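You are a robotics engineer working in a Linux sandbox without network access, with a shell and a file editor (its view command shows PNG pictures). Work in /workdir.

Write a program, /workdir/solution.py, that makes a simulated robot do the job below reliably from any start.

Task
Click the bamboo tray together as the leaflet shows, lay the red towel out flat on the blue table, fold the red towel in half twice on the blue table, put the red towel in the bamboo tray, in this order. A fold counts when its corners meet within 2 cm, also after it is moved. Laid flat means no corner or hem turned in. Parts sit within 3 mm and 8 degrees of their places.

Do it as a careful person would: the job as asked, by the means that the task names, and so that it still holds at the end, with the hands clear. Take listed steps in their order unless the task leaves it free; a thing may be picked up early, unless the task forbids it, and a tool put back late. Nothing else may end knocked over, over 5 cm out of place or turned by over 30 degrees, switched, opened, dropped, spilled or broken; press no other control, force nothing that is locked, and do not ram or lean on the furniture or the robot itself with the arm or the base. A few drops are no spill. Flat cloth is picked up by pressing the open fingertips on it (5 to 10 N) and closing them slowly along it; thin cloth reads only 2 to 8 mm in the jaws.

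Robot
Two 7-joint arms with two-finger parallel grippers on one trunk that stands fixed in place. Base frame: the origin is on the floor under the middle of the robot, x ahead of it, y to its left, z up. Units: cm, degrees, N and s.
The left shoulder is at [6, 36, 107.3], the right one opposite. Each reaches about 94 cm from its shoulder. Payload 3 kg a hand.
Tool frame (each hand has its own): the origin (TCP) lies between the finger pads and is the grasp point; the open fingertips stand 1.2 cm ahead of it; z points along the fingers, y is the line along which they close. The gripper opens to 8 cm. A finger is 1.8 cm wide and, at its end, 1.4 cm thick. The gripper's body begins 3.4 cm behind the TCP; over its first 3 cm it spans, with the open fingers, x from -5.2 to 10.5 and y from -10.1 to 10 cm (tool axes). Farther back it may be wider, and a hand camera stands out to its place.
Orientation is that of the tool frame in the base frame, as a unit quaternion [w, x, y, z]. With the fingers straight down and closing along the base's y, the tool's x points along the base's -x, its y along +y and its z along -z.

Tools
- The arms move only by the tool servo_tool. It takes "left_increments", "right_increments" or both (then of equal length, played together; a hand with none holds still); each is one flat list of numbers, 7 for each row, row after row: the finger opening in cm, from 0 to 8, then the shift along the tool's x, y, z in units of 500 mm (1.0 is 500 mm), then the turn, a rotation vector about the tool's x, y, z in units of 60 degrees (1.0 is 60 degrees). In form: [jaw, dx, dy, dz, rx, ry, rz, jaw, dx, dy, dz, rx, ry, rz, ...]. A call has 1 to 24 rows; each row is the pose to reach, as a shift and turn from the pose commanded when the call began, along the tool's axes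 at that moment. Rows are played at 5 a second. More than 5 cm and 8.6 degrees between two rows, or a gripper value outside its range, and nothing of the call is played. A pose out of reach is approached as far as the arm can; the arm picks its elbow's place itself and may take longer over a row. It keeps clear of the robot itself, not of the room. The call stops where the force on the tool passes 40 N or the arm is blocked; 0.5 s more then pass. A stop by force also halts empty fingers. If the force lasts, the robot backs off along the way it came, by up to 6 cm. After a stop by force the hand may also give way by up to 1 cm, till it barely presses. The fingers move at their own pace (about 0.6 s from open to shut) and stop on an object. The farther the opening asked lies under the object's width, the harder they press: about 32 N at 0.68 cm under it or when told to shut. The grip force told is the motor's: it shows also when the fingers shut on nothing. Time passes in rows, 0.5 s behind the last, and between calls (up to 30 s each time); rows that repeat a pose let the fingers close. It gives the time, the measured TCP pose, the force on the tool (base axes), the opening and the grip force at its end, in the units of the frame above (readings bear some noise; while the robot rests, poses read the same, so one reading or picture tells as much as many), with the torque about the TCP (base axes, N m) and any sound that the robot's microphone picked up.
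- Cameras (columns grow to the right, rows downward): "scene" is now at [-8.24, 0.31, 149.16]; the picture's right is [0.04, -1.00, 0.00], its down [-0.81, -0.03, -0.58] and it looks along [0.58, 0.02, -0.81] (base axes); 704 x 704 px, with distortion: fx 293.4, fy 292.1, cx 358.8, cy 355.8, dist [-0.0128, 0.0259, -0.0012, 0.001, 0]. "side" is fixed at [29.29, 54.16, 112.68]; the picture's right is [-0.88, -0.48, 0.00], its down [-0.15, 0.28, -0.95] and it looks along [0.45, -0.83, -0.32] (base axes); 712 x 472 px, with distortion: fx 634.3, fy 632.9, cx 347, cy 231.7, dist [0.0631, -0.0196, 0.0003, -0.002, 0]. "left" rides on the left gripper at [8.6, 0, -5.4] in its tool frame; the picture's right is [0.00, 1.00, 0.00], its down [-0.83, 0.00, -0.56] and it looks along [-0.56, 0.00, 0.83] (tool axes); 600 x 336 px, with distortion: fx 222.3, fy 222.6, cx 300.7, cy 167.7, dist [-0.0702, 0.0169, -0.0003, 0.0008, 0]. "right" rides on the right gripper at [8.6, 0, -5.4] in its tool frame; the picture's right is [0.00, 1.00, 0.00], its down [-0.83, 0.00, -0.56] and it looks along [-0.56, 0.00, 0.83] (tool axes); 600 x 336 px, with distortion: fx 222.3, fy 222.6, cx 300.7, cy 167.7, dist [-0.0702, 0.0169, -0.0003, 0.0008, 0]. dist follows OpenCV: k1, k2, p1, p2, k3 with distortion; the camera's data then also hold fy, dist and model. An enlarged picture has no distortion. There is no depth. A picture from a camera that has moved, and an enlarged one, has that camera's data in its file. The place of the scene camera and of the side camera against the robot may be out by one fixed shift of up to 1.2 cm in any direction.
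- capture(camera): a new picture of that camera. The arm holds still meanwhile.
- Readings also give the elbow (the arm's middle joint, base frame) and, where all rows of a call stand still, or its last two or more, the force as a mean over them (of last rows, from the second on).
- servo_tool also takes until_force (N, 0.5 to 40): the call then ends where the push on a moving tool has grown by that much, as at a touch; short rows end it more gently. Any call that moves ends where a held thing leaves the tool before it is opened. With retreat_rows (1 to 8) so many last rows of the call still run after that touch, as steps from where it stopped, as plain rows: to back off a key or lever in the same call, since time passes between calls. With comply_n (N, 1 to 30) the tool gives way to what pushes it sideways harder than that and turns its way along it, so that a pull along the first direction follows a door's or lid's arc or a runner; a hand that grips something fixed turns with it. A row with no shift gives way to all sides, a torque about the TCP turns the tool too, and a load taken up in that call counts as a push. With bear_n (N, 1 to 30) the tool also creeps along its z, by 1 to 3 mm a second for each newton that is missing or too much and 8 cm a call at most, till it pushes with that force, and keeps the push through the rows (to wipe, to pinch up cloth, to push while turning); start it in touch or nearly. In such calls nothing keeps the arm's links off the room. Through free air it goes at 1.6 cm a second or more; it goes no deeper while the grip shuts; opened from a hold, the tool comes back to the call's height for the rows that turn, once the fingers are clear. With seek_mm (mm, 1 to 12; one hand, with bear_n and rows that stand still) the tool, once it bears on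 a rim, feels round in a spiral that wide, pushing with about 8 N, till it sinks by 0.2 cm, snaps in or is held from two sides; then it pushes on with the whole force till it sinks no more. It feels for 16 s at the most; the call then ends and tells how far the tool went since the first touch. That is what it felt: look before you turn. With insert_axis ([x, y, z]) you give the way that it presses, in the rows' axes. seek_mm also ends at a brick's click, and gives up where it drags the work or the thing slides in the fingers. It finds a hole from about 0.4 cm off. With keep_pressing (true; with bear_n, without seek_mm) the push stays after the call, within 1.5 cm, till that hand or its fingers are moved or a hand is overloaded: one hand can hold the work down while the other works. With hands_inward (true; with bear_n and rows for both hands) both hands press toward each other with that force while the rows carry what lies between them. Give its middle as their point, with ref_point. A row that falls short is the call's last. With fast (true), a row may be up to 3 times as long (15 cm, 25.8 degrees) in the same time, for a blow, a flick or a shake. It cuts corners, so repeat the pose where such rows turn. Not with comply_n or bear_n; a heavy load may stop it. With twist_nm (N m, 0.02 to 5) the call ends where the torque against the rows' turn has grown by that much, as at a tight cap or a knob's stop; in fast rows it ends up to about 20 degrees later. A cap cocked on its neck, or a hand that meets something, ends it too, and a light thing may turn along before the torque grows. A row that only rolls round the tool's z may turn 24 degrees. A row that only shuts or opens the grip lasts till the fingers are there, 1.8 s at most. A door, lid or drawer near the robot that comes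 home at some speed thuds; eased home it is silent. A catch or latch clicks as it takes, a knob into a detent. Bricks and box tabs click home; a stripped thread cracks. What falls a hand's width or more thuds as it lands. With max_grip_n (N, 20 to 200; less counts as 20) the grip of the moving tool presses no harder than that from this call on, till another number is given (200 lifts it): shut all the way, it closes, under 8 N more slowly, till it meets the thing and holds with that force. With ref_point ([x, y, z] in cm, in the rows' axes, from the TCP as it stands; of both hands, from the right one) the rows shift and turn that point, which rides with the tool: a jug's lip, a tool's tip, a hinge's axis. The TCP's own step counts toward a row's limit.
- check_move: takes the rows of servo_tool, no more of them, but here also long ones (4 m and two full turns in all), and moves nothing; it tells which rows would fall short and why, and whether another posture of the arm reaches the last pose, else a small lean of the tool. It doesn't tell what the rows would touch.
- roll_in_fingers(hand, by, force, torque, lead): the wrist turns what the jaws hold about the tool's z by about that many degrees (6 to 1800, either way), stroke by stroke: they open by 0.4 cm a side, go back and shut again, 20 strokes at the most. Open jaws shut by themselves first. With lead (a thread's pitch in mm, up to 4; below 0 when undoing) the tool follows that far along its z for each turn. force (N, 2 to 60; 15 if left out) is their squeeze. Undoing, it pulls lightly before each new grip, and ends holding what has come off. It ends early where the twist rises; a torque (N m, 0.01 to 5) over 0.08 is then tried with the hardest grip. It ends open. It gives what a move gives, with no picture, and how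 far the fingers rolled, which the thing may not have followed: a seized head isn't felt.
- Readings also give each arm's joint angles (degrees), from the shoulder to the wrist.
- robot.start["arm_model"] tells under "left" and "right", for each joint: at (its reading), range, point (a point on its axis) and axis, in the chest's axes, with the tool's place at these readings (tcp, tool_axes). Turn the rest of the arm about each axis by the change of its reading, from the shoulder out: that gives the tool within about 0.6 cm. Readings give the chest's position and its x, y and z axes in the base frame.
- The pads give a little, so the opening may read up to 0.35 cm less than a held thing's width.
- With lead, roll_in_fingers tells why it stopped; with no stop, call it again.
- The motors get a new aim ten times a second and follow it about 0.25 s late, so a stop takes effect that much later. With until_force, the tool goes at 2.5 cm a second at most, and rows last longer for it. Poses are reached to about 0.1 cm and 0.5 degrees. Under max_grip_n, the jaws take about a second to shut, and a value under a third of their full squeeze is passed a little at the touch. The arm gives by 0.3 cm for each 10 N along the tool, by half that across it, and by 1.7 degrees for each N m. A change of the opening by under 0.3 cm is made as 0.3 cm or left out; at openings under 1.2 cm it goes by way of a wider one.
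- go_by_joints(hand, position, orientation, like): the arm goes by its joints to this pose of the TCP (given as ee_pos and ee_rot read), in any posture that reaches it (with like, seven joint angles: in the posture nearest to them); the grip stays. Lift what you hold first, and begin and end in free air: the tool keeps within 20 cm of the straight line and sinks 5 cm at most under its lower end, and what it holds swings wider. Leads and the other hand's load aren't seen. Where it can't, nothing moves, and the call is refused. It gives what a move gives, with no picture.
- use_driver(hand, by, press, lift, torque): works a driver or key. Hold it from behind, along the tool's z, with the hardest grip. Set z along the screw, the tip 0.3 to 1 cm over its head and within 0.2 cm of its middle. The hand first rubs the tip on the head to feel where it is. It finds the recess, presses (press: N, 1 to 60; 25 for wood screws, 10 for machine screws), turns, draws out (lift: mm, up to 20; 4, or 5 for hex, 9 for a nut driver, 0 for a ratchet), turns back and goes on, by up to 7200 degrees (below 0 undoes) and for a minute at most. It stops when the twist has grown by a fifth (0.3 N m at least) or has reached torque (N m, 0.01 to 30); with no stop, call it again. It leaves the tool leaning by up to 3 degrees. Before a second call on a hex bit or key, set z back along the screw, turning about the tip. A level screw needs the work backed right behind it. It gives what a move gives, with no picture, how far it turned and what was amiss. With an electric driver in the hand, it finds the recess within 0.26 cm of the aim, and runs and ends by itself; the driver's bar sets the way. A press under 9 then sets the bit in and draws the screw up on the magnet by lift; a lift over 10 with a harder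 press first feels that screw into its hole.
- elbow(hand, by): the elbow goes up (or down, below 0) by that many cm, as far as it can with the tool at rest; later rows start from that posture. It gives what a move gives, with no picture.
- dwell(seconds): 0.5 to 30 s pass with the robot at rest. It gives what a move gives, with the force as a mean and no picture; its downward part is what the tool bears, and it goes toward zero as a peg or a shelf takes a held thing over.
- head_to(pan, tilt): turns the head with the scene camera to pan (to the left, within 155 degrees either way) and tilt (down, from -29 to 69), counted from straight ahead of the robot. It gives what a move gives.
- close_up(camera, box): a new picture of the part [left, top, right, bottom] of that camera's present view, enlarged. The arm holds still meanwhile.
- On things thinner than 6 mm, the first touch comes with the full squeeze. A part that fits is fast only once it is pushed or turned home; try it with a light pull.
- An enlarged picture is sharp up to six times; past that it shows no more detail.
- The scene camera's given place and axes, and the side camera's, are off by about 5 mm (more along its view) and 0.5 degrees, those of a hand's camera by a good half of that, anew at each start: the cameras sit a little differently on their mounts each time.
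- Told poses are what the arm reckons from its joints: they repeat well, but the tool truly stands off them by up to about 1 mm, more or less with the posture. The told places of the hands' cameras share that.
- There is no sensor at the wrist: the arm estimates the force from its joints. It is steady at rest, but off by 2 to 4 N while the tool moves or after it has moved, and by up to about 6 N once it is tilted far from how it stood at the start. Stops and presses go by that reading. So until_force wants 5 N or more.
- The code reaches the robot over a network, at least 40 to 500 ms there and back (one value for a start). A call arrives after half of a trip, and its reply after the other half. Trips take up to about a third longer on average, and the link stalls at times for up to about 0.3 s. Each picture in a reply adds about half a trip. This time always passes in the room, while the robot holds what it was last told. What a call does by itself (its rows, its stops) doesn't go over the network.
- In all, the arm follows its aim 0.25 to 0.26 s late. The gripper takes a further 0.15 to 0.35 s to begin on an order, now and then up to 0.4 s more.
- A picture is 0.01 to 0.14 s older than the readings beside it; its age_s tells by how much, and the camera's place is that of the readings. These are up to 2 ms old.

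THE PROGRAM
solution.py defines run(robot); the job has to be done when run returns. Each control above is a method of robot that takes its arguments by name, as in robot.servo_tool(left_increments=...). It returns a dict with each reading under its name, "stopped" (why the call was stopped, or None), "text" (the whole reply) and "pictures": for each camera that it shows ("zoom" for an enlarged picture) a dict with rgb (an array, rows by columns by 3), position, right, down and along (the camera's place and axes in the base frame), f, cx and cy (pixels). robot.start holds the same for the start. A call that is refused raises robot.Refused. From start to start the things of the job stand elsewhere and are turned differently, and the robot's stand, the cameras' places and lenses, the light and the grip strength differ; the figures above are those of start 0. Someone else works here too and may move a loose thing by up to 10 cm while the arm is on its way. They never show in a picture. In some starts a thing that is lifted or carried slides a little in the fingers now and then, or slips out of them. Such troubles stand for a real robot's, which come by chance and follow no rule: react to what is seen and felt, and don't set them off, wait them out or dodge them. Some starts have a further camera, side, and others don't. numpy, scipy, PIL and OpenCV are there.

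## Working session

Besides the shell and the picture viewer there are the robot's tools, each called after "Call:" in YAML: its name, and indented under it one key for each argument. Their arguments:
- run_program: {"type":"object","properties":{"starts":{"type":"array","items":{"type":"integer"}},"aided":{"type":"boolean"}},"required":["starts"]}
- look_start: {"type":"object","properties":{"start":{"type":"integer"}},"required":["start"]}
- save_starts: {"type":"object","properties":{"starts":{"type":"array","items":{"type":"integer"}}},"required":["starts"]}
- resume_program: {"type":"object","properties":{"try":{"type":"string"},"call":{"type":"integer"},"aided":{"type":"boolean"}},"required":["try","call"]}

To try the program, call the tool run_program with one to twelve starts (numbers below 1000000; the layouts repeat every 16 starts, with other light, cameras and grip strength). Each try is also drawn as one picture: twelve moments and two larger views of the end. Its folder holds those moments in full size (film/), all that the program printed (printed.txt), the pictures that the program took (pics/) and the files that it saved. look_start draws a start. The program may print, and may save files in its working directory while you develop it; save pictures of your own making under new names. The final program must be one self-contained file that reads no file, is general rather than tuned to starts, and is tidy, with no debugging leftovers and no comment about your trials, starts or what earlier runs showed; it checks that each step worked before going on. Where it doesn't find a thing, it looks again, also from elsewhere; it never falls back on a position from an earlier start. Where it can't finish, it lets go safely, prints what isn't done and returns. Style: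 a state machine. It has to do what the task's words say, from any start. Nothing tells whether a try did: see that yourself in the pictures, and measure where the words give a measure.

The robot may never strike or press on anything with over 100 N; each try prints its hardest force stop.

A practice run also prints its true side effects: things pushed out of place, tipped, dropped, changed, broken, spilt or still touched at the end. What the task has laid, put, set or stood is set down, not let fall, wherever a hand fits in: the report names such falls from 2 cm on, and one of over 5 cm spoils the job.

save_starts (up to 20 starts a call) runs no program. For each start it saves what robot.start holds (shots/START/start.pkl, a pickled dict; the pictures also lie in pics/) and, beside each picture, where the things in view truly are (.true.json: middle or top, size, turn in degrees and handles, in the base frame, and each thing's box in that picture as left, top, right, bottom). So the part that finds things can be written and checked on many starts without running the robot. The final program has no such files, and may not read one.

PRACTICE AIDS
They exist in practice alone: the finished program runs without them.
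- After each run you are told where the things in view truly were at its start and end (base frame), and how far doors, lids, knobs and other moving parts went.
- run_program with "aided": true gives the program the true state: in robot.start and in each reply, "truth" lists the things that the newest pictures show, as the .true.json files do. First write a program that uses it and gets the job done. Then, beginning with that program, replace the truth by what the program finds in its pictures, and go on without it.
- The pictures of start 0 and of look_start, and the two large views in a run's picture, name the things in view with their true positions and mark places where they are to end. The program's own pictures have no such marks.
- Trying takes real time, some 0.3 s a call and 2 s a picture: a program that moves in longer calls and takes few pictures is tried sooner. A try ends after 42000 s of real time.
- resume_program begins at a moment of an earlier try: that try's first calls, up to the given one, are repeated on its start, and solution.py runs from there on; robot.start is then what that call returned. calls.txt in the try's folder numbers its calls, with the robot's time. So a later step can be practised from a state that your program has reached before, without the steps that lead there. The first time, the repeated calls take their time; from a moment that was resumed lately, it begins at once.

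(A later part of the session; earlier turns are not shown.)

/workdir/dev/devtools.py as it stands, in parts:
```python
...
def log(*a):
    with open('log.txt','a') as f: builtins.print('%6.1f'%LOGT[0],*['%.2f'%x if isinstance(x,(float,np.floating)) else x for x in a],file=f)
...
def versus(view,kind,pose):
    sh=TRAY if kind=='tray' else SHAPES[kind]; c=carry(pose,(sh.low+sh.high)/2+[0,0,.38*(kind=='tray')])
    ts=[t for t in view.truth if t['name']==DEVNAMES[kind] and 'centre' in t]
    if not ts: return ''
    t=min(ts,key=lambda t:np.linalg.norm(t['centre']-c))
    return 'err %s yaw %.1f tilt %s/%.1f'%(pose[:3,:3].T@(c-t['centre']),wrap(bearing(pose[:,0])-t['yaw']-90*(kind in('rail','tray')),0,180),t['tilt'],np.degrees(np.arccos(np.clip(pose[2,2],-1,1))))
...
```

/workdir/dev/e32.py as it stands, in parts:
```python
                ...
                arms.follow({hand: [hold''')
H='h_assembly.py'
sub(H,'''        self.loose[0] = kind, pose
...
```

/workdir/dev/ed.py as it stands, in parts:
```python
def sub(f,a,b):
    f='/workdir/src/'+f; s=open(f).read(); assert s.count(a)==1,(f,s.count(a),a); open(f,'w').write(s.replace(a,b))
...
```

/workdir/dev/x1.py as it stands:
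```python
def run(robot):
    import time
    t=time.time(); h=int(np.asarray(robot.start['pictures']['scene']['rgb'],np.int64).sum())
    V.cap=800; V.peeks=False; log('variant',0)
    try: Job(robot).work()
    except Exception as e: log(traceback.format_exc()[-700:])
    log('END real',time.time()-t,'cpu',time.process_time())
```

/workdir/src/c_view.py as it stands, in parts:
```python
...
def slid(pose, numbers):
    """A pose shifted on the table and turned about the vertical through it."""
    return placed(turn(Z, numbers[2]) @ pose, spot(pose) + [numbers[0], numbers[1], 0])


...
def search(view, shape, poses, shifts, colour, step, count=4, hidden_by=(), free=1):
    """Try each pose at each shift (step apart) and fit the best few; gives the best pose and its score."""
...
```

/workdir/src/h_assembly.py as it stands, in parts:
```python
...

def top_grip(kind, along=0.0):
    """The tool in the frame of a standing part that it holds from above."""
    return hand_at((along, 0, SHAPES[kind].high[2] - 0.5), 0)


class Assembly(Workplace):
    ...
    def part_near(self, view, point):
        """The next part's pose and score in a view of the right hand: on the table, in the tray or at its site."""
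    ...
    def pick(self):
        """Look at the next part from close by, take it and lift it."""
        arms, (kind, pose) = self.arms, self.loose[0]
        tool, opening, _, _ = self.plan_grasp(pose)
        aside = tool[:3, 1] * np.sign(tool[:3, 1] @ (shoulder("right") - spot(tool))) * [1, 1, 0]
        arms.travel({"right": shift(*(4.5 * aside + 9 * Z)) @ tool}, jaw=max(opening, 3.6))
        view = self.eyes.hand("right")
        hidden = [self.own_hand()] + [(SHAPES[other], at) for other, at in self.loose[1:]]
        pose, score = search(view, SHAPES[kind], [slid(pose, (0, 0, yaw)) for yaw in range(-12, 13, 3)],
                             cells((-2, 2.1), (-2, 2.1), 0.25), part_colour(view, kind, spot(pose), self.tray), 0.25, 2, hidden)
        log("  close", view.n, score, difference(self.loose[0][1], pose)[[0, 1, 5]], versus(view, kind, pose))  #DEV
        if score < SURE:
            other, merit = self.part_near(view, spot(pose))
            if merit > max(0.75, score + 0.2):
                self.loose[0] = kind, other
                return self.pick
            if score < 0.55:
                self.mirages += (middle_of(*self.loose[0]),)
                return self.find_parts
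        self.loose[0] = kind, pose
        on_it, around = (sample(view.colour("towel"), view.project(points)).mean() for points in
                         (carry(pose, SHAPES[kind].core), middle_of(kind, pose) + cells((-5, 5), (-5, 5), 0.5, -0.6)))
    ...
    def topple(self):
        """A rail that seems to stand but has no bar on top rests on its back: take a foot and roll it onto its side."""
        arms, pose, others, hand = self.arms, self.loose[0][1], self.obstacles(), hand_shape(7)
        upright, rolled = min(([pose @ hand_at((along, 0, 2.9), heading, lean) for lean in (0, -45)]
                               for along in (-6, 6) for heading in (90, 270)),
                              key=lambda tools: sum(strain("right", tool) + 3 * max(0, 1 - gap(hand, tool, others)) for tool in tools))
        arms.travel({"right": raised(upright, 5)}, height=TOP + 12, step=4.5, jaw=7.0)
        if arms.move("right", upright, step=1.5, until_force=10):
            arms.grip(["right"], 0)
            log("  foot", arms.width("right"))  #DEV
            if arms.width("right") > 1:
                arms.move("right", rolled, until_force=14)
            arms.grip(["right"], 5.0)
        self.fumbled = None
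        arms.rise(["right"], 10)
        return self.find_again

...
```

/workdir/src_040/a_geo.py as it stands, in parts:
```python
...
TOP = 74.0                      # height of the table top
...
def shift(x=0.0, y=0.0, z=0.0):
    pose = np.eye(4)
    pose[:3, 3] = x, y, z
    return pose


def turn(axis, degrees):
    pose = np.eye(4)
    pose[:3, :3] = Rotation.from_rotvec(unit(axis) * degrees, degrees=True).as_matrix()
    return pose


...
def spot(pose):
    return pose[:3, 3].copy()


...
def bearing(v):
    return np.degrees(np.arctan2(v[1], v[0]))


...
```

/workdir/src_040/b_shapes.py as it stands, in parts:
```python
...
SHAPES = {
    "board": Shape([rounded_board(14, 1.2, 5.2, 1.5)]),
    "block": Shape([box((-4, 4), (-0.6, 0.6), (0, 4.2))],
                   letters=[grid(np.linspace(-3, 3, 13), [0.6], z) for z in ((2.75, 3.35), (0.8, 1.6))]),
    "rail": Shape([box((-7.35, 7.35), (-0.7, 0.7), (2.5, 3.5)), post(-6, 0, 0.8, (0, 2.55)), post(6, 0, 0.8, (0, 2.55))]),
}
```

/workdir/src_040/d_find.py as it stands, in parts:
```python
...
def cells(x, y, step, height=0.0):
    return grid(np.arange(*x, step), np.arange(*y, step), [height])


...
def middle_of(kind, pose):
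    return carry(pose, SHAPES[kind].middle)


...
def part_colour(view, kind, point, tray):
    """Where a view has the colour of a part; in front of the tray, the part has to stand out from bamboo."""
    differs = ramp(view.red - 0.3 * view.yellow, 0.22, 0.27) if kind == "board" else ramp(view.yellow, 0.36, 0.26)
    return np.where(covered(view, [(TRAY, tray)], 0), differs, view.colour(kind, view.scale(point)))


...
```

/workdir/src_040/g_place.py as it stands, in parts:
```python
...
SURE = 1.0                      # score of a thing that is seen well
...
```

```bash
cd /workdir/dev; cat > e45.py <<'E'
from ed import *
f='h_assembly.py'
sub(f,'''        pose, score = search(view, SHAPES[kind], [slid(pose, (0, 0, yaw)) for yaw in range(-12, 13, 3)],
                             cells((-2, 2.1), (-2, 2.1), 0.25), part_colour(view, kind, spot(pose), self.tray), 0.25, 2, hidden)
''','''        colour = part_colour(view, kind, spot(pose), self.tray)
        pose, score = search(view, SHAPES[kind], [slid(pose, (0, 0, yaw)) for yaw in range(-12, 13, 3)],
                             cells((-2, 2.1), (-2, 2.1), 0.25), colour, 0.25, 2, hidden)
''')
sub(f,'''        if score < SURE:
            other, merit = self.part_near(view, spot(pose))
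''','''        if score < SURE and kind == "rail":
            back = shift(*middle_of(kind, pose)[:2], TOP) @ turn(Z, bearing(pose[:3, 0])) @ ON_ITS_BACK
            back, merit = search(view, SHAPES[kind], [slid(back, (0, 0, yaw)) for yaw in range(-9, 10, 3)],
                                 cells((-5, 5.1), (-5, 5.1), 0.3), colour, 0.3, 2, hidden)
            log("  on its back", merit, versus(view, kind, back))  #DEV
            if merit > max(0.9, score + 0.15):
                self.loose[0] = kind, back @ ON_ITS_BACK
                return self.topple
        if score < SURE:
            other, merit = self.part_near(view, spot(pose))
''')
sub(f,'''def top_grip(kind, along=0.0):''','''ON_ITS_BACK = shift(0, 0, 3.5) @ turn(X, 180)        # turns a standing rail over, and back again


def top_grip(kind, along=0.0):''')
sub(f,'''        """A rail that seems to stand but has no bar on top rests on its back: take a foot and roll it onto its side."""''',
'''        """Take a rail that rests on its back by a foot, and roll it onto its side."""''')
E
python3 e45.py; sed -n 1,14p ../src/h_assembly.py; cat ../src/i_towel.py
```

```text
# ---------------------------------------------------------------- putting the tray together

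ON_ITS_BACK = shift(0, 0, 3.5) @ turn(X, 180)        # turns a standing rail over, and back again


def top_grip(kind, along=0.0):
    """The tool in the frame of a standing part that it holds from above."""
    return hand_at((along, 0, SHAPES[kind].high[2] - 0.5), 0)


class Assembly(Workplace):
    """The states that click the parts into the tray. The right hand does the work, the left helps."""


# ---------------------------------------------------------------- the towel

LENGTH, WIDTH = 49.9, 35.4      # of the towel
LOW = TOP + 0.7                 # fingertips just above flat cloth
LAYER = 0.13                    # thickness of the cloth
GIVE = 0.03                     # how far an arm gives for each newton
PINCH = 4.5                     # opening of the fingers for a pinch
MARGIN = 2.6                    # a fold leaves the towel about this far from the table's edge
OVERHANGS = (1.9, 1.9, 2.35)    # so much cloth beyond the table's edge lets a finger get under it, by folds
BESIDE = 2.3                    # how far from the ends of that cloth the hands take it
TAKEN = 2.5                     # and how much of it they then hold
SAG = 7.2                       # length that is lost in the curve of cloth trailing from raised hands
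HEM = 0.7                       # width of the white hem, which shows badly, and not at all beyond the table's edge
AHEAD = 2.5                     # where, along the table, the open towel is handled
STIFF = 37.5                    # no nearer to its shoulder may a hand press on cloth: there the arm is stiff and bounces
TUGS = 7                        # how often wrinkles are pulled at before the towel is laid anew
OUTWARD, ALONG = (0, 180), (180, 180)       # headings of the hands in a hold
ANY_WAY = [(90, 90), ALONG, OUTWARD, (0, 0)]


class Hold(collections.namedtuple("Hold", "middle way span headings lean")):
    """Both hands on the towel: the middle between their fingertips, the bearing and the distance from the
    right hand to the left, their cameras' headings counted from that bearing, and how their wrists lean."""

    def point(self, hand):
        return self.middle + SIDE[hand] * self.span / 2 * toward(self.way)

    def pose(self, hand):
        k = HANDS.index(hand)
        return tips_at(self.point(hand), self.way + self.headings[k], np.broadcast_to(self.lean, (2, 3))[k])

    def poses(self):
        return {hand: self.pose(hand) for hand in HANDS}

    def strain(self):
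        return sum(strain(hand, self.pose(hand)) for hand in HANDS)

    def crowding(self):
        """Zero while each wrist, seen from above, keeps well away from the other arm."""
        total = 0
        for hand, other in (HANDS, HANDS[::-1]):
            arm = outreach(other, self.pose(other))[:2]
            wrist = (outreach(hand, self.pose(hand)) + shoulder(hand) - shoulder(other))[:2]
            total += max(0, 1 - np.linalg.norm(wrist - arm * np.clip(wrist @ arm / (arm @ arm), 0, 1)) / 30) ** 2
        return total

    def at(self, x=None, y=None, z=None, **changes):
        middle = [old if new is None else new for old, new in zip(self.middle, (x, y, z))]
        return self._replace(middle=np.array(middle), **changes)

    def __repr__(s): return "Hold(%s way %.0f span %.1f %s lean %s)" % (s.middle, s.way, s.span, s.headings, np.broadcast_to(s.lean, (2, 3))[:, :2].ravel().round())  #DEV
    def towards(self, other, count=4):
        """Holds that lead evenly to another one."""
        return [Hold(*(np.add(a, np.subtract(b, a) * k / count) for a, b in zip(self, other)))
                for k in range(1, count + 1)]


def easiest(hold):
    """A hold on the table whose hands lean about their closing lines, no more than the arms ask for."""
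    sides = np.array([toward(hold.way + heading) for heading in hold.headings])
    return min((hold.at(z=LOW + np.abs(leans).max() / 65, lean=sides * np.c_[list(leans)])
                for leans in itertools.product((0, 10, -10, 20, -20), repeat=2)),
               key=lambda option: option.strain() + 2 * option.crowding() + np.linalg.norm(option.lean) / 100)


def airborne(hold):
    """A hold in the air whose hands lean as the reach asks for; the nearer one ducks out from under the other arm."""
    leans = np.array([reaching(hand, hold.point(hand)) for hand in HANDS])
    behind = toward(hold.way)[0]
    near = int(behind > 0)
    aside = SIDE[HANDS[near]] * (21 + 42 * ramp(hold.middle[2] - TOP, 8, 25) * ramp(-SIDE[HANDS[near]] * hold.middle[1], 0, 35))
    leans[near] += abs(behind) * (leans[1 - near] * X + aside * Y - leans[near])
    return hold.at(lean=leans)


def laying(high, end, way, length):
    """Holds that bring a hanging towel over the place of its hem, and holds that lay it down along a way from there."""
    start = airborne(end.at(*(end.middle - (length + 4) * way)[:2], TOP + length + 1.5))
    return high.towards(start, 6), start.towards(end, 5)


class Laundry(Workplace):
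    """The states that lay the towel flat, fold it and put it in the tray."""

    towel = None                # its outline at the last look
    folds = 0
    depths = None               # of the folded towel's sides, measured while all of it lay on the table
    white_side = 0              # where its white hem lay before the folds
    tugs = 0                    # how often it was smoothed since it was laid down
    areas = ()                  # that it has covered since smoothing last made it larger
    trailed = False             # whether its front edge trailed when it was laid down
    draws = 0                   # how often that edge was drawn to the table's since
    spread_area = 0.0           # that it covered when it was last lifted by its corners
    in_vain = ()                # holds that were tried since the last one that worked
    tries = 0                   # how often its middle line was pinched
    laid_in = False             # whether it was let go in the tray

    @property
    def middle(self):
        """Where, along the table, both hands reach the towel best."""
        return 0.73 * self.front - 21

    def see_towel(self, height=TOP):
        self.arms.park(jaw=PINCH)
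        view = self.eyes.scene((self.front - 8, self.front + 58), (self.middle - 48, self.middle + 58))
        self.towel = Outline(view, self, height)
        log("  towel", view.n, self.towel.area / LENGTH / WIDTH, self.towel.sides, self.towel.flaws, self.towel.dent)  #DEV
        log("   seen", self.towel.corners[:, :2].ravel(), "true", *true_towel(view))  #DEV
        return self.towel

    def holds_cloth(self, hand):
        return self.arms.jaw[hand] == 0 and self.arms.width(hand) >= 0.1

    def as_held(self, hold):
        """A hold with the places that the fingertips have now."""
        left, right = (tips(self.arms.pose(hand)) for hand in HANDS)
        return hold.at(*(left + right) / 2, way=wrap(bearing(left - right), hold.way), span=np.linalg.norm(left - right))

    def lead(self, *holds, step=3.0, enough=all, **options):
        """Carry the towel through holds; cloth that gives in the fingers is no slip while enough hands hold it."""
        arms = self.arms
        for _ in range(3):
            with contextlib.suppress(Slip):
                arms.follow({hand: [hold.pose(hand) for hold in holds] for hand in HANDS}, step, **options)
                break
            log("  gave", [arms.width(h) for h in HANDS])  #DEV
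            now = self.as_held(holds[0]).middle
            holds = holds[np.argmin([np.linalg.norm(hold.middle - now) for hold in holds]):]
            if not enough(map(self.holds_cloth, HANDS)):
                break
        if arms.jaw["left"] == 0 and not enough(map(self.holds_cloth, HANDS)):
            raise Trouble("the towel has slipped out of the fingers")
        if "until_force" not in options and any(np.any(apart(arms.pose(hand), holds[-1].pose(hand)) > [2.5, 8])
                                                for hand in HANDS):
            raise Trouble("the hands do not get through with the towel")

    def bear_on(self, plan, force):
        """Set the fingertips down on the cloth and play rows (opening, pose) on it, with the arms sprung by a force."""
        arms, under = self.arms, LAYER * (2 ** self.folds - 1)
        plan = {hand: [(opening, raised(touching(pose, opening), under)) for opening, pose in rows]
                for hand, rows in plan.items()}
        arms.follow({hand: [raised(rows[0][1], height) for height in (0.6, 0.35, 0.15, 0)] for hand, rows in plan.items()},
                    step=1.5, until_force=25)
        heights = {hand: arms.pose(hand)[2, 3] - rows[0][1][2, 3] for hand, rows in plan.items()}
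        log("    down", [(round(heights[h], 2), arms.force(h)[2]) for h in plan], arms.reading["stopped"] or "")  #DEV
        if max(heights.values()) > 1.3:
            raise Trouble("the fingers do not get down to the towel")
        sprung = not arms.reading["stopped"]        # then the rows count from the aim, which lies under the fingertips
        arms.play({hand: [(opening, raised(pose, heights[hand] * (1 + sprung) - GIVE * force)) for opening, pose in rows]
                   for hand, rows in plan.items()})
        log("    bore", [(tips(arms.pose(h)), arms.force(h)[2], arms.width(h)) for h in plan])  #DEV

    def pinch(self, hold, thicknesses=(0.18, 0.18, 0.1)):
        """Press open fingertips on the cloth and shut them; a hand that gets too little tries again farther in."""
        arms, goals, centre = self.arms, hold.poses(), self.towel.cloth.mean(0)
        if np.linalg.norm(outreach("left", goals["left"])[:2]) > 50:
            arms.reach_out("left")
        arms.travel({hand: raised(goal, 7) for hand, goal in goals.items()}, jaw=PINCH)
        for least in thicknesses:
            arms.follow({hand: [raised(goal, 2.5)] for hand, goal in goals.items()}, step=2.5, jaw=PINCH)
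            with contextlib.suppress(Slip):
                self.bear_on({hand: [(opening, goal) for opening in [PINCH] * 2 + [PINCH / 2] + [0] * 4]
                              for hand, goal in goals.items()}, 12)
            with contextlib.suppress(Slip):
                arms.rise(goals, 0.9, rest=3)
            log("  pinch", [(h, tips(arms.pose(h)), arms.width(h), np.round(arms.reading[h + "_joint angles"][:3]).astype(int).tolist()) for h in goals])  #DEV
            goals = {hand: shift(*1.7 * toward(bearing(centre - tips(goal)))) @ goal
                     for hand, goal in goals.items() if not least <= arms.width(hand) < 2}
            if not goals:
                return self.as_held(hold)
            arms.grip(goals, PINCH)
        raise Trouble("the towel does not come up in the fingers")

    def unpinch(self):
        """Open the fingers on the cloth, so that they draw its ridge flat."""
        self.bear_on({hand: [(opening, self.arms.pose(hand)) for opening in (0, 1.6, 3.2, 4.8, 4.8, 4.8)] for hand in HANDS}, 6)
        self.arms.rise(HANDS, 12)

    def slide(self, paths):
        """Press the fingertips on the cloth and slide it along paths with them."""
        for hand, path in paths.items():
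            out = min((beyond_shoulder(hand, tips(pose)) for pose in path), key=np.linalg.norm)
            paths[hand] = [shift(*max(0, STIFF - np.linalg.norm(out)) * unit(out)) @ pose for pose in path]
        self.arms.travel({hand: raised(path[0], 4) for hand, path in paths.items()}, jaw=1.3)
        self.bear_on({hand: [(1.3, pose) for pose in path[:1] * 2 + path + path[-1:]] for hand, path in paths.items()}, 8)
        self.arms.rise(paths, 8)

    def tug(self, hold, goal):
        """Slide the cloth with both hands from one hold to another."""
        steps = int(np.clip(max(apart(hold.pose(hand), goal.pose(hand)) @ [0.7, 0.15] for hand in HANDS) + 3, 4, 19))
        self.slide({hand: [step.pose(hand) for step in [hold, *hold.towards(goal, steps)]] for hand in HANDS})

    def draw_towel_aside(self):
        """Draw the towel to the left by its left edge, to bare what lies under it."""
        cloth = self.see_towel().cloth
        strip = cloth[(np.abs(cloth[:, 0] - np.median(cloth[:, 0])) < 3) & on_table(self.table, cloth, 1)]
        x, y = strip[:, 0].mean(), strip[:, 1].max() - 3
        far = min(12, self.table[1, 3] + TABLE_SIZE[1] / 2 - 3 - y)
        if strip[:, 1].min() > self.table[1, 3] + 20 or far < 2:
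            raise Trouble(f"the {self.kind} is not in sight")
        self.slide({"left": [tips_at((x, y + way, LOW), 180) for way in np.linspace(0, far, 12)]})
        self.bared += 1
        return self.find_parts

    def bring_tray(self, y):
        """Slide the tray near the table's front, lengthwise, unless it stands there; tells whether it did."""
        self.arms.park()
        self.follow_tray()
        goal = shift(max(self.front + 14.5, 50), y, TOP) @ turn(Z, wrap(90, bearing(self.tray[:3, 0]), 180))
        there = np.all(apart(self.tray, goal) < [2, 4])
        log("  tray", spot(self.tray), bearing(self.tray[:3, 0]), "goal", spot(goal), there)  #DEV
        if not there:
            self.slide_tray(goal)
        return there

    def clear_table(self):
        """Move the tray to the right, out of the towel's way."""
        self.bring_tray(max(self.table[1, 3] - TABLE_SIZE[1] / 2 + 18, self.middle - 56))
        V.begin(self)  #DEV
        return self.judge_towel

    def worst_corner(self):
        return self.towel.flaws[self.bare(self.towel.corners, 1.5)].max(initial=0)

    def swing(self):
        """By how much the open towel has to turn to lie lengthwise along the table."""
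        edges = np.roll(self.towel.corners, -1, 0) - self.towel.corners
        return wrap(90 - bearing(edges[self.towel.first] - edges[self.towel.first + 2]), 0, 180)

    def lies_open(self):
        """Whether all four corners show, with no more than wrinkles and ridges between them."""
        towel = self.towel
        sides = np.roll(towel.sides, towel.first) / ([LENGTH, WIDTH] * 2)
        return (np.all((sides > 0.79) & (sides < 1.08)) and self.worst_corner() < 10.5
                and towel.area > 0.84 * LENGTH * WIDTH and abs(self.swing()) < 50)

    def slack(self):
        return max(slack for slack, _ in self.lines())

    def lies_folded(self):
        """Whether the outline is that of the folds made so far; layers that miss each other make it deeper."""
        towel, size = self.towel, np.array([LENGTH / 2, WIDTH / self.folds])
        if self.depths is None:
            self.depths = np.array([towel.square_corner(3 - k)[0] - towel.square_corner(k)[0] for k in (0, 1)])
        return (np.all(np.abs(towel.sides.reshape(2, 2).max(0) - size) < 3.3) and 0.8 < towel.area / size.prod() < 1.25
                and self.depths[0] < size[1] + 1.65 + 0.4 * self.folds)

    def hem_in_front(self):
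        """The length of the towel's edge that its front side is, if that lies straight and with both corners; else 0."""
< truncated lines 266-402 >
...loft(hold))]))
        option = self.cheapest(options)
        if option is None:
            raise Trouble("no two corners of the towel are within reach")
        return option[1][0]

    def stretch(self, high, span):
        """Draw the hands apart in one go, up to a span, till the edge between them is taut."""
        if span < high.span + 0.3:
            return high
        self.lead(high.at(span=span), step=max(0.2, (span - high.span) / 44), until_force=5)
        log("  stretched", self.as_held(high).span, self.arms.width("left"), self.arms.width("right"), self.arms.reading["stopped"] or "")  #DEV
        return high.at(span=self.as_held(high).span - 0.3)

    def hanging_length(self, high):
        """How far the towel hangs down from a hold in front of the scene camera."""
        view = self.eyes.scene((45, 120), (-45, 50))
        across, down = np.arange(-high.span / 2 - 5, high.span / 2 + 5, 0.5), np.arange(0, 50, 0.5)
        points = high.middle + grid([0], across, -down).reshape(len(across), len(down), 3)
        log("  hangs", view.n, *true_towel(view))  #DEV
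        return down[(sample(view.colour("towel"), view.project(points)) > 0.5).sum(0) >= 6].max(initial=25)

    def spread(self):
        """Lift the towel by two corners and drag it up over the table's edge, so that a free hem comes to lie in front."""
        arms, heaped = self.arms, self.towel.area < 0.4 * LENGTH * WIDTH
        if abs(self.towel.area - self.spread_area) > 100:
            self.spread_area, self.in_vain = self.towel.area, ()
        if heaped:
            arms.travel({"left": looking_at(self.towel.cloth.mean(0), 38, 180, 22)})
            self.towel = Outline(self.eyes.hand("left"), self, TOP + 0.8)
            log("  from above", self.towel.corners[:, :2].ravel(), self.towel.flaws)  #DEV
            arms.park()
        hold = self.corner_hold(1.5, 1.8) if heaped else self.corner_hold(3.0, 4.5)
        log("  hold", hold)  #DEV
        hold = self.pinch(hold).at(z=TOP + 12)
        V.peek(self)  #DEV
        self.lead(hold, *hold.towards(self.aloft(hold)))
        high = self.stretch(self.aloft(hold), (WIDTH if hold.span < WIDTH else LENGTH) - 7)
        length = self.hanging_length(high)
        log("  length", length)  #DEV
        start = high.at(max(self.front - 5, 29), z=TOP + max(length - 12, 26))
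        end = airborne(start.at(self.front + min(length + 2, 33), z=TOP + max(1.4 * length - 41, 3)))
        self.lead(airborne(high.at(start.middle[0])), airborne(start), rest=5)
        self.lead(*map(airborne, start.towards(end)), end.at(z=TOP + 3), step=2.5, enough=any)
        arms.grip(HANDS, PINCH)
        arms.rise(HANDS, 12)
        self.trailed, self.draws, self.tugs, self.areas = True, 0, 0, ()
        return self.judge_towel

    def lay_out(self):
        """Take the towel by the hem that overhangs the table, let it hang out, and lay it down at full length."""
        arms, edge, hold = self.arms, self.hem_in_front(), self.scoop()
        self.trailed, self.in_vain = False, ()
        self.lead(hold.at(58, z=TOP + 20, lean=-15 * X), self.aloft(hold, 65))
        log("  aloft", *[np.round(self.arms.reading[h + "_joint angles"]).astype(int).tolist() for h in HANDS])  #DEV
        high = self.stretch(self.aloft(hold, 65), edge - 2 * BESIDE - 0.3)
        V.peek(self)  #DEV
        across = high.at(self.front + 19.3, z=TOP + 1.2, way=0)
        manners = [(across.at(y=y, lean=np.outer([-28, -20], X)), -Y) for y in (-8, -6)]
        manners += [(airborne(across.at(y=y)), Y) for y in (33, 29)]
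        manners += [(easiest(high.at(self.front + 4.5, self.middle + 2)), -X)]
        for end, way in manners if edge == WIDTH else manners[-1:]:
            there, down = laying(high, end, way, LENGTH + WIDTH - edge - TAKEN)
            beyond = end.at(*(end.middle + 5.3 * way))
            if arms.can_follow({hand: [hold.pose(hand) for hold in [*there, *down, beyond]] for hand in HANDS}):
                break
        log("  lay", end, way)  #DEV
        self.lead(*there, rest=5)
        log("  there", *[(self.arms.reading[h + "_elbow"], np.round(self.arms.reading[h + "_joint angles"]).astype(int).tolist()) for h in HANDS])  #DEV
        self.lead(*down, step=2.5, enough=any)
        V.peek(self, "left")  #DEV
        arms.grip(HANDS, 1.1 + 1.4 * max(map(arms.width, HANDS)))
        self.lead(beyond, step=1.5)
        arms.rise(HANDS, 12, jaw=PINCH)
        return self.judge_towel

    def crease_hold(self):
        """The hold at both ends of the flat towel's short middle line."""
        towel, first = self.towel, self.towel.first
        ends = [(towel.corners[k] + towel.corners[(k + 1) % 4]) / 2 for k in (first, first + 2)]
        right, left = sorted(ends, key=lambda end: end @ toward(20))
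        middle, way = (left + right) / 2, unit(left - right)
        along = (towel.cloth - middle)[np.abs((towel.cloth - middle) @ np.cross(Z, way)) < 1] @ way
        middle += (along.min() + along.max()) / 2 * way + (LOW + 0.25 - TOP) * Z
        return Hold(middle - 0.1 * np.cross(Z, way), bearing(way), np.ptp(along) - 5, ALONG, -19 * way)

    def fold(self):
        """Lift the towel by its short middle line till both halves hang, and lay them down sideways."""
        hold = self.crease_hold()
        bow = (hold.middle - self.towel.corners.mean(0)) @ toward(hold.way)
        log("  crease", hold, "bow", bow, "white", self.towel.white_side)  #DEV
        self.tries, self.white_side = self.tries + 1, self.towel.white_side
        hold = self.pinch(hold.at(span=hold.span - 0.9 * (self.tries % 2 == 0)), [0.12])
        V.peek(self)  #DEV
        if max(map(self.arms.width, HANDS)) > 0.38 and self.tries < 5:
            self.unpinch()
            self.tugs, self.areas = 0, ()
            return self.judge_towel
        hold = hold.at(z=TOP + 26.5, span=hold.span + 0.3)
        high = hold.at(self.front + MARGIN + WIDTH / 2 + max(bow, 0) / 2, self.middle + 22, way=0, lean=-16 * X - 14 * Y)
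        touch = high.at(y=self.middle + 8, z=TOP + 18.5, lean=-18 * X - 5 * Y)
        low = high.at(y=self.middle - 10.5, z=LOW + 0.25, lean=-21 * X + 7 * Y)
        self.lead(hold)
        self.lead(*hold.towards(high))
        self.lead(high.at(y=self.middle + 16, z=TOP + 22.5), touch, *touch.towards(low), low.at(y=self.middle - 12.5))
        V.peek(self, "left")  #DEV
        self.arms.grip(HANDS, 3.0)
        self.folds, self.depths = 1, None
        self.lead(low.at(y=self.middle - 16, z=LOW + 1.75), low.at(y=self.middle - 16, z=TOP + 14), step=2)
        return self.judge_towel

    def draw_to_edge(self):
        """Slide the towel till its front edge stands out over the table's; cloth that hangs down is pulled up first."""
        left, right = self.front_edge()
        way, middle, length = bearing(left - right), (left + right) / 2, np.linalg.norm(left - right)
        inset, x, y, pleats = OVERHANGS[self.folds] + 2.7, self.front - OVERHANGS[self.folds], None, 0
        if not self.folds:
            self.draws += 1
            y, pleats = np.clip(middle[1], AHEAD - 3, AHEAD), np.clip(self.hem_in_front() - 1 - length, 0, 6)
            spare = max(0, x - left[0], x - right[0])
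            inset, x = (14, self.front + 4) if spare > 1.1 else (inset + spare, x)
        elif middle[0] < x:
            inset = self.depths.mean() - inset
        hold = easiest(Hold(middle + inset * toward(way - 90), way, min(length, WIDTH + 3) - 5, OUTWARD, 0 * X))
        self.tug(hold, hold.at(x + inset, y, way=90, span=hold.span + pleats))
        return self.judge_towel

    def scoop(self):
        """Get a finger of each hand under the cloth that overhangs the table, and shut the other down on it."""
        arms, (left, right), wide = self.arms, self.front_edge(), 6.5
        room = ramp(self.front, 30.5, 35)       # close to the robot's body the hands stand steeper and dip less
        lean = 37 + 8 * room

        def under(x, z, opening=wide):
            lower = np.array([self.front + x, (left + right)[1] / 2, TOP + z])
            return Hold(lower + turn(Y, -lean)[:3, 0] * opening / 2, 90, (left - right)[1] - 2 * BESIDE, OUTWARD, -lean * X)

        ready = under(-4, 10).at(span=LENGTH / 2 - 2 * BESIDE)
        arms.travel(ready.at(z=ready.middle[2] + 4, lean=0 * X).poses(), jaw=wide)
        arms.follow({hand: [pose] for hand, pose in ready.poses().items()})
        for hand, like in zip(HANDS, ([25, 0, 12, 160, -120, 30, 63], [8, 20, 40, 140, -103, 45, 46])):
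            arms.repose(hand, ready.pose(hand), like)
        self.lead(under(-4, 2), under(-4, -1.2 - 2.3 * room), under(-2.5, -2.3 - 1.2 * room), under(-0.6, -2.8 - 0.7 * room),
                  under(-0.45, 0.1), under(0.1, 0.6), step=1.5)
        openings = [*np.arange(wide - 0.8, 1.25, -0.8), 0, 0, 0]
        arms.play({hand: [(now, under(0.1, 0.6, before).pose(hand)) for before, now in zip([wide] + openings, openings)]
                   for hand in HANDS})
        log("  clamped", [(arms.width(h), arms.force(h)) for h in HANDS], tips(arms.pose("left")))  #DEV
        V.peek(self, "left")  #DEV
        if arms.width("left") < (0.1, 0.18, 0.4)[self.folds] or arms.width("right") < 0.1 + 0.075 * self.folds:
            arms.grip(HANDS, 2.0)
            self.lead(under(-3, 3.5, 2.0), step=1.5)
            self.withdraw(under(-3, 3.5, 2.0))
            raise Trouble("not all layers of the towel are in the fingers")
        hold = under(0, 5, 0)
        self.lead(hold)
        return hold

    def withdraw(self, hold):
        """Raise the open hands from the table's edge and set them upright."""
        self.lead(hold.at(z=TOP + 10), hold.at(self.front + 10, z=TOP + 18, lean=0 * X), step=4)

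    def see_tail(self, hold):
        """The left and the right corner of the cloth that trails on the table in front of a hold."""
        view = self.eyes.scene((self.front - 8, self.front + 30), (hold.middle[1] - 22, hold.middle[1] + 22))
        outline = Outline(view, self)
        log("  out", view.n, TAKEN, tips(self.arms.pose("left")), "tail", outline.square_corner(0), outline.square_corner(1), *true_towel(view))  #DEV
        return np.array([outline.square_corner(0), outline.square_corner(1)])

    def fold_again(self):
        """Lift the towel by its front edge, lay it down with the back edge in front, and fold the one onto the other."""
        x, free, hold = self.front, WIDTH - TAKEN + 0.4, self.scoop()
        up = hold.at(x - 4.5, z=TOP + free + 2.5, lean=0 * X)
        self.lead(up.at(x + 3, lean=-10 * X))
        self.lead(up, step=1.5, rest=3)
        out = hold.at(x + MARGIN + free - SAG, z=TOP + 14, lean=-10 * X)
        self.lead(up.at(z=TOP + free - 5), up.at(x + 6, z=TOP + free - 8), out, step=2.5)
        for _ in range(3):
            tail = self.see_tail(out)
            short = x + MARGIN - tail[:, 0].min()
            if short < 1.6:
                break
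            out = out.at(out.middle[0] + short)
            self.lead(out, step=1.5)
        edge = tail[0] - tail[1]
        if abs(bearing(edge) - 90) > 12 or abs(short) > 4 or abs(np.linalg.norm(edge) - LENGTH / 2) > 3:
            raise Trouble("the towel does not trail straight from the hands")

        def over(along, z, lean):
            way = bearing(tail[0] - tail[1])
            point = tail[0] - (hold.span / 2 + BESIDE - 0.45) * toward(way) + along * toward(way - 90) + z * Z
            return hold.at(*point, way=way, lean=-lean * toward(way - 90))

        self.lead(over(WIDTH / 2, 14.5, 18), step=2.5)
        settled, end = self.see_tail(out), TAKEN - 0.1 + HEM * self.white_side
        tail = np.where(np.linalg.norm(settled - tail, axis=1, keepdims=True) < 1.6, settled, tail)
        self.lead(over(end + 3, 4.8, 38), over(end, 1.9, 38), step=2.5)
        V.peek(self, "left")  #DEV
        self.arms.grip(HANDS, 1.3)
        self.folds, self.depths = 2, None
        self.lead(over(end - 4, 4.5, 38), step=1.5)
        self.withdraw(over(end - 4, 4.5, 38))
        return self.judge_towel

    def stow(self):
        """Bring the tray up, take the folded towel by its open edges and lay it in."""
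        if not self.bring_tray(np.mean(self.front_edge(), 0)[1] - 32.5):
            return self.judge_towel
        hold, (x, y, _) = self.scoop(), spot(self.tray)
        splay = 7 * ramp(-y, 27, 32)        # far to the right, the wrists have to make room for each other
        high = hold.at(self.front + 4, z=TOP + 25, lean=-15 * X + np.outer([splay, -splay], Y))
        way = wrap(bearing(self.tray[:3, 0]), 90, 180)

        def over(along, z):
            return high.at(*(np.array([x, y, TOP + z]) + along * toward(way - 90)), way=way)

        self.lead(high, over(10, 25), rest=4)
        self.lead(over(10, 17.5), over(-5.3, 3.3), step=2)
        V.peek(self, "left")  #DEV
        self.arms.grip(HANDS, 1.6)
        self.laid_in = True
        self.lead(over(-7.1, 3.6), over(-7.1, 14).at(lean=high.lean + 15 * X), step=1.5)
        return self.check_stowed

    def check_stowed(self):
        """See that the towel lies folded within the tray's walls."""
        towel = self.see_towel(TOP + RIM)
        within = in_tray(self.tray, towel.cloth, -2).mean()
        log("  within", within)  #DEV
        V.finish(self)  #DEV
        if within > 0.95 and 0.75 < towel.area / (LENGTH * WIDTH / 4) < 1.45:
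            return None
        self.laid_in = within > 0.1
        return self.give_up if self.laid_in else self.clear_table

    def put_towel_down(self):
        """Take an empty hand away, lower cloth that is still held onto the table, and let go of it."""
        arms = self.arms
        holding = [hand for hand in HANDS if self.holds_cloth(hand)]
        for hand in HANDS:
            if arms.reading[hand + "_elbow"][0] < -14:
                arms.repose(hand, raised(arms.pose(hand), 5), EASY_POSTURE)
        arms.follow({hand: [raised(arms.pose(hand), 0 if hand in holding else 8)] for hand in HANDS}, step=2)
        if not holding:
            return
        self.trailed = False
        arms.park([hand for hand in HANDS if hand not in holding])
        now, y = np.mean([tips(arms.pose(hand)) for hand in holding], 0), self.middle + 5 + 8 * sum(map(SIDE.get, holding))

        def upright(*points):
            """Paths that bring the middle of the hands' hold through points."""
            return {hand: [motion(np.r_[(tips(pose) - now) * [1, 1, 0] + point, -slant(pose)]) @ shift(*-tips(pose)) @ pose
                           for point in points] for hand in holding for pose in [arms.pose(hand)]}

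        high = now[2] > TOP + 16
        down = upright([self.front + 18, y, TOP + 2] if high else [*now[:2], TOP + 2])
        if high:
            arms.follow(upright([*now[:2], max(now[2], TOP + 26)], [self.front + 24, y, TOP + 42], [self.front + 18, y, TOP + 14]), step=3)
        arms.follow(down, step=1.5, until_force=12)
        arms.grip(holding, PINCH)
        arms.rise(holding, 12)
```

```bash
cd /workdir/dev; python3 dry.py q 2>&1 | tail -5; cd ..; python3 dev/build.py x2.py; wc -l solution.py
```

```text
== draw_to_edge 122
== fold_again 134
== draw_to_edge 170
== stow 182
182 {('lay_out', 'left'): (np.float64(6.0), array([28., 25., 79.]), 63), ('lay_out', 'right'): (np.float64(3.7), array([ 28., -21.,  79.]), 55), ('judge_towel', 'left'): (np.float64(0.5), array([30., 26., 96.]), 67), ('fold_again', 'left'): (np.float64(0.7), array([28., 11., 87.]), 42)}
2182 solution.py
```

Call:
run_program:
  starts: [388,391,394,389]
  aided: true

```text
start 388: the program ran to its end; ended at 73 s after 41 calls; force stops 0; side effects: tt rail1 is still touched; picture: runs/045_start388/film.png
truly, at the start (base frame, cm): bamboo tray middle [60.2, -40.1, 75.7], turned 30.0 degrees; back board middle [67.3, -5.2, 76.6], turned -83.0 degrees; name block middle [72.2, -3.0, 76.1], turned -103.0 degrees; black side rail middle [46.3, -0.1, 74.8], turned -93.0 degrees; black side rail middle [57.2, -9.5, 74.8], turned 180.0 degrees; red towel middle [59.0, 20.1, 75.9], its own corners [[49.6, 30.2, 76.2], [51.1, 10.4, 74.1], [70.0, 12.7, 74.5], [70.1, 26.8, 74.1]], 23% lying open; blue table top [71.5, 0.0, 74.0], turned -90.0 degrees; bamboo tray top [60.2, -40.1, 74.6], turned 30.0 degrees; leaflet middle [92.3, 0.7, 87.3], turned -95.0 degrees
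truly, at the end (base frame, cm): bamboo tray middle [60.2, -40.1, 75.7], turned 30.0 degrees; back board middle [67.3, -5.1, 76.6], turned -83.0 degrees; name block middle [72.2, -3.0, 76.1], turned -103.0 degrees; black side rail middle [46.3, -0.1, 74.8], turned -93.0 degrees; black side rail middle [61.4, -9.7, 83.0], turned 40.0 degrees; red towel middle [59.0, 20.1, 75.9], its own corners [[49.6, 30.2, 76.2], [51.1, 10.4, 74.1], [70.0, 12.7, 74.5], [70.1, 26.8, 74.1]], 23% lying open; blue table top [71.5, 0.0, 74.0], turned -90.0 degrees; bamboo tray top [60.2, -40.1, 74.6], turned 30.0 degrees; leaflet middle [92.3, 0.7, 87.3], turned -95.0 degrees

start 391: the program ran to its end; ended at 90 s after 42 calls; force stops 0; side effects: tt rail0 is still touched; picture: runs/045_start391/film.png
truly, at the start (base frame, cm): bamboo tray middle [56.5, -39.9, 75.7], turned 6.0 degrees; back board middle [71.9, -5.4, 76.6], turned -70.0 degrees; name block middle [62.8, -3.0, 76.1], turned 10.0 degrees; black side rail middle [57.9, -12.3, 74.8], turned -43.0 degrees; black side rail middle [48.9, 0.1, 74.8], turned -88.0 degrees; red towel middle [59.0, 15.1, 75.9], its own corners [[49.6, 25.2, 76.2], [51.1, 5.4, 74.1], [70.0, 7.7, 74.5], [70.1, 21.8, 74.1]], 23% lying open; blue table top [71.5, -5.0, 74.0], turned -90.0 degrees; bamboo tray top [56.5, -39.9, 74.6], turned 6.0 degrees
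truly, at the end (base frame, cm): bamboo tray middle [56.5, -39.9, 75.7], turned 6.0 degrees; back board middle [71.9, -5.4, 76.6], turned -70.0 degrees; name block middle [62.8, -3.0, 76.1], turned 10.0 degrees; black side rail middle [64.8, -14.1, 83.7], turned -57.0 degrees; black side rail middle [48.9, 0.1, 74.8], turned -88.0 degrees; red towel middle [59.0, 15.1, 75.9], its own corners [[49.6, 25.2, 76.2], [51.1, 5.4, 74.1], [70.0, 7.7, 74.5], [70.1, 21.8, 74.1]], 23% lying open; blue table top [71.5, -5.0, 74.0], turned -90.0 degrees; bamboo tray top [56.5, -39.9, 74.6], turned 6.0 degrees; leaflet middle [89.6, -12.5, 87.3], turned -82.0 degrees

start 394: the program ran to its end; ended at 108 s after 55 calls; force stops 0; side effects: tt rail1 is still touched; picture: runs/045_start394/film.png
truly, at the start (base frame, cm): bamboo tray middle [61.8, -47.8, 75.7], turned 172.0 degrees; back board middle [72.8, -8.7, 76.6], turned -81.0 degrees; name block middle [80.6, -15.3, 76.1], turned 27.0 degrees; black side rail middle [53.4, -20.7, 74.8], turned -115.0 degrees; black side rail middle [58.3, -5.4, 74.8], turned 95.0 degrees; red towel middle [64.0, 10.1, 75.9], its own corners [[54.6, 20.2, 76.2], [56.1, 0.4, 74.1], [75.0, 2.7, 74.5], [75.1, 16.8, 74.1]], 23% lying open; bamboo tray top [61.8, -47.8, 74.6], turned 172.0 degrees
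truly, at the end (base frame, cm): bamboo tray middle [61.8, -47.8, 75.7], turned 172.0 degrees; back board middle [72.8, -8.7, 76.6], turned -81.0 degrees; name block middle [80.6, -15.3, 76.1], turned 27.0 degrees; black side rail middle [53.4, -20.7, 74.8], turned -115.0 degrees; black side rail middle [58.9, -7.5, 83.7], turned 102.0 degrees; red towel middle [64.0, 10.1, 75.9], its own corners [[54.6, 20.2, 76.2], [56.1, 0.4, 74.1], [75.0, 2.7, 74.5], [75.1, 16.8, 74.1]], 23% lying open; bamboo tray top [61.8, -47.8, 74.6], turned 172.0 degrees; leaflet middle [96.5, -12.2, 87.3], turned -92.0 degrees

start 389: the program ran to its end; ended at 156 s after 77 calls; force stops 0; side effects: tt rail1 is still touched; picture: runs/045_start389/film.png
truly, at the start (base frame, cm): bamboo tray middle [57.3, -37.8, 75.7], turned 75.0 degrees; back board middle [73.8, -6.5, 76.6], turned -96.0 degrees; name block middle [67.5, -9.2, 76.1], turned -56.0 degrees; black side rail middle [49.1, -0.9, 74.8], turned -136.0 degrees; black side rail middle [54.3, -14.7, 74.8], turned 115.0 degrees; red towel middle [57.6, 24.1, 74.1], its own corners [[47.7, -5.0, 75.8], [81.3, 4.8, 75.2], [67.5, 52.6, 74.1], [33.5, 42.5, 73.8]], 100% lying open; blue table top [71.5, 0.0, 74.0], turned -90.0 degrees; bamboo tray top [57.3, -37.8, 74.6], turned 75.0 degrees; leaflet middle [91.1, 0.7, 87.3], turned -85.0 degrees
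truly, at the end (base frame, cm): bamboo tray middle [57.3, -37.8, 75.7], turned 75.0 degrees; back board middle [73.8, -6.5, 76.6], turned -96.0 degrees; name block middle [67.5, -9.2, 76.1], turned -56.0 degrees; black side rail middle [49.1, -0.9, 74.8], turned -136.0 degrees; black side rail middle [55.2, -16.6, 83.8], turned -70.0 degrees; red towel middle [57.4, 35.9, 74.1], its own corners [[47.2, 6.4, 74.1], [80.5, 16.2, 75.6], [67.5, 64.3, 74.1], [33.4, 54.5, 73.8]], 100% lying open; blue table top [71.5, 0.0, 74.0], turned -90.0 degrees; bamboo tray top [57.3, -37.8, 74.6], turned 75.0 degrees; leaflet middle [91.1, 0.7, 87.3], turned -85.0 degrees
```

```bash
cd /workdir; for s in 388 391 394 389; do echo "== $s"; grep -E "close|gripped|foot|back|TROUBLE|reached|==" runs/045_start$s/log.txt | cut -c1-150 | head -30; done
```

```text
== 388
  51.6 == find_parts
  55.8 == pick
  65.3   close 12 1.08 [ 0.01 -0.01 -0.04] err [ 0.17  0.06 -0.16] yaw -0.2 tilt 94/94.0
  71.2   gripped 1.12 29.30 [-0.3 -3.5  5. ]
  72.6 reached stand_up
== 391
  60.2 == find_parts
  68.0 == pick
  78.5   close 12 0.96 [ 0.01 -0.01 -0.03] err [-0.08  0.08  0.02] yaw -0.2 tilt 94/94.0
  78.5   on its back 0.74 err [ 3.42  1.8  -0.95] yaw -0.7 tilt 94/180.0
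  87.8   gripped 1.15 30.10 [-1.1  0.  -0.1]
  89.5 reached stand_up
== 394
  57.9 == find_parts
  60.8 == pick
  71.1   close 12 0.89 [ 0.67 -1.03  2.75] err [-0.27 -0.67  0.05] yaw 1.5 tilt 180/0.0
  71.1   on its back 1.16 err [ 0.19 -0.12 -0.05] yaw -0.4 tilt 180/180.0
  71.1 == topple
  80.8   foot 1.60
  85.6 == find_again
  93.9 == pick
  99.7   close 15 1.26 [0.1  0.01 0.01] err [ 0.15  0.06 -0.17] yaw 0.7 tilt 94/94.0
 106.6   gripped 1.14 28.70 [-1.2 -1.4  1.5]
 108.2 reached stand_up
== 389
  58.3 == find_parts
  61.3 == draw_towel_aside
  84.7 == find_parts
  86.8 == pick
  98.0   close 18 1.00 [ 0.04  2.15 -0.04] err [-4.15  7.94  0.05] yaw -40.1 tilt 180/0.0
  98.0 == shove
 105.2 == find_again
 113.4 == pick
 119.0   close 21 0.94 [0.11 0.85 0.32] err [-0.16  0.81  0.05] yaw -0.2 tilt 180/0.0
 119.0   on its back 1.13 err [ 0.11  0.04 -0.05] yaw -0.7 tilt 180/180.0
 119.0 == topple
 128.4   foot 1.60
 133.1 == find_again
 141.3 == pick
 147.6   close 24 1.26 [ 0.01  0.   -0.01] err [ 0.08  0.07 -0.13] yaw -0.0 tilt 94/94.0
 154.2   gripped 1.12 42.60 [ 2.1 -0.5 -0.3]
 155.8 reached stand_up
```

```bash
cd /workdir; python3 dev/build.py x1.py; rm -rf src_046; cp -r src src_046
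```

```text
(no output)
```

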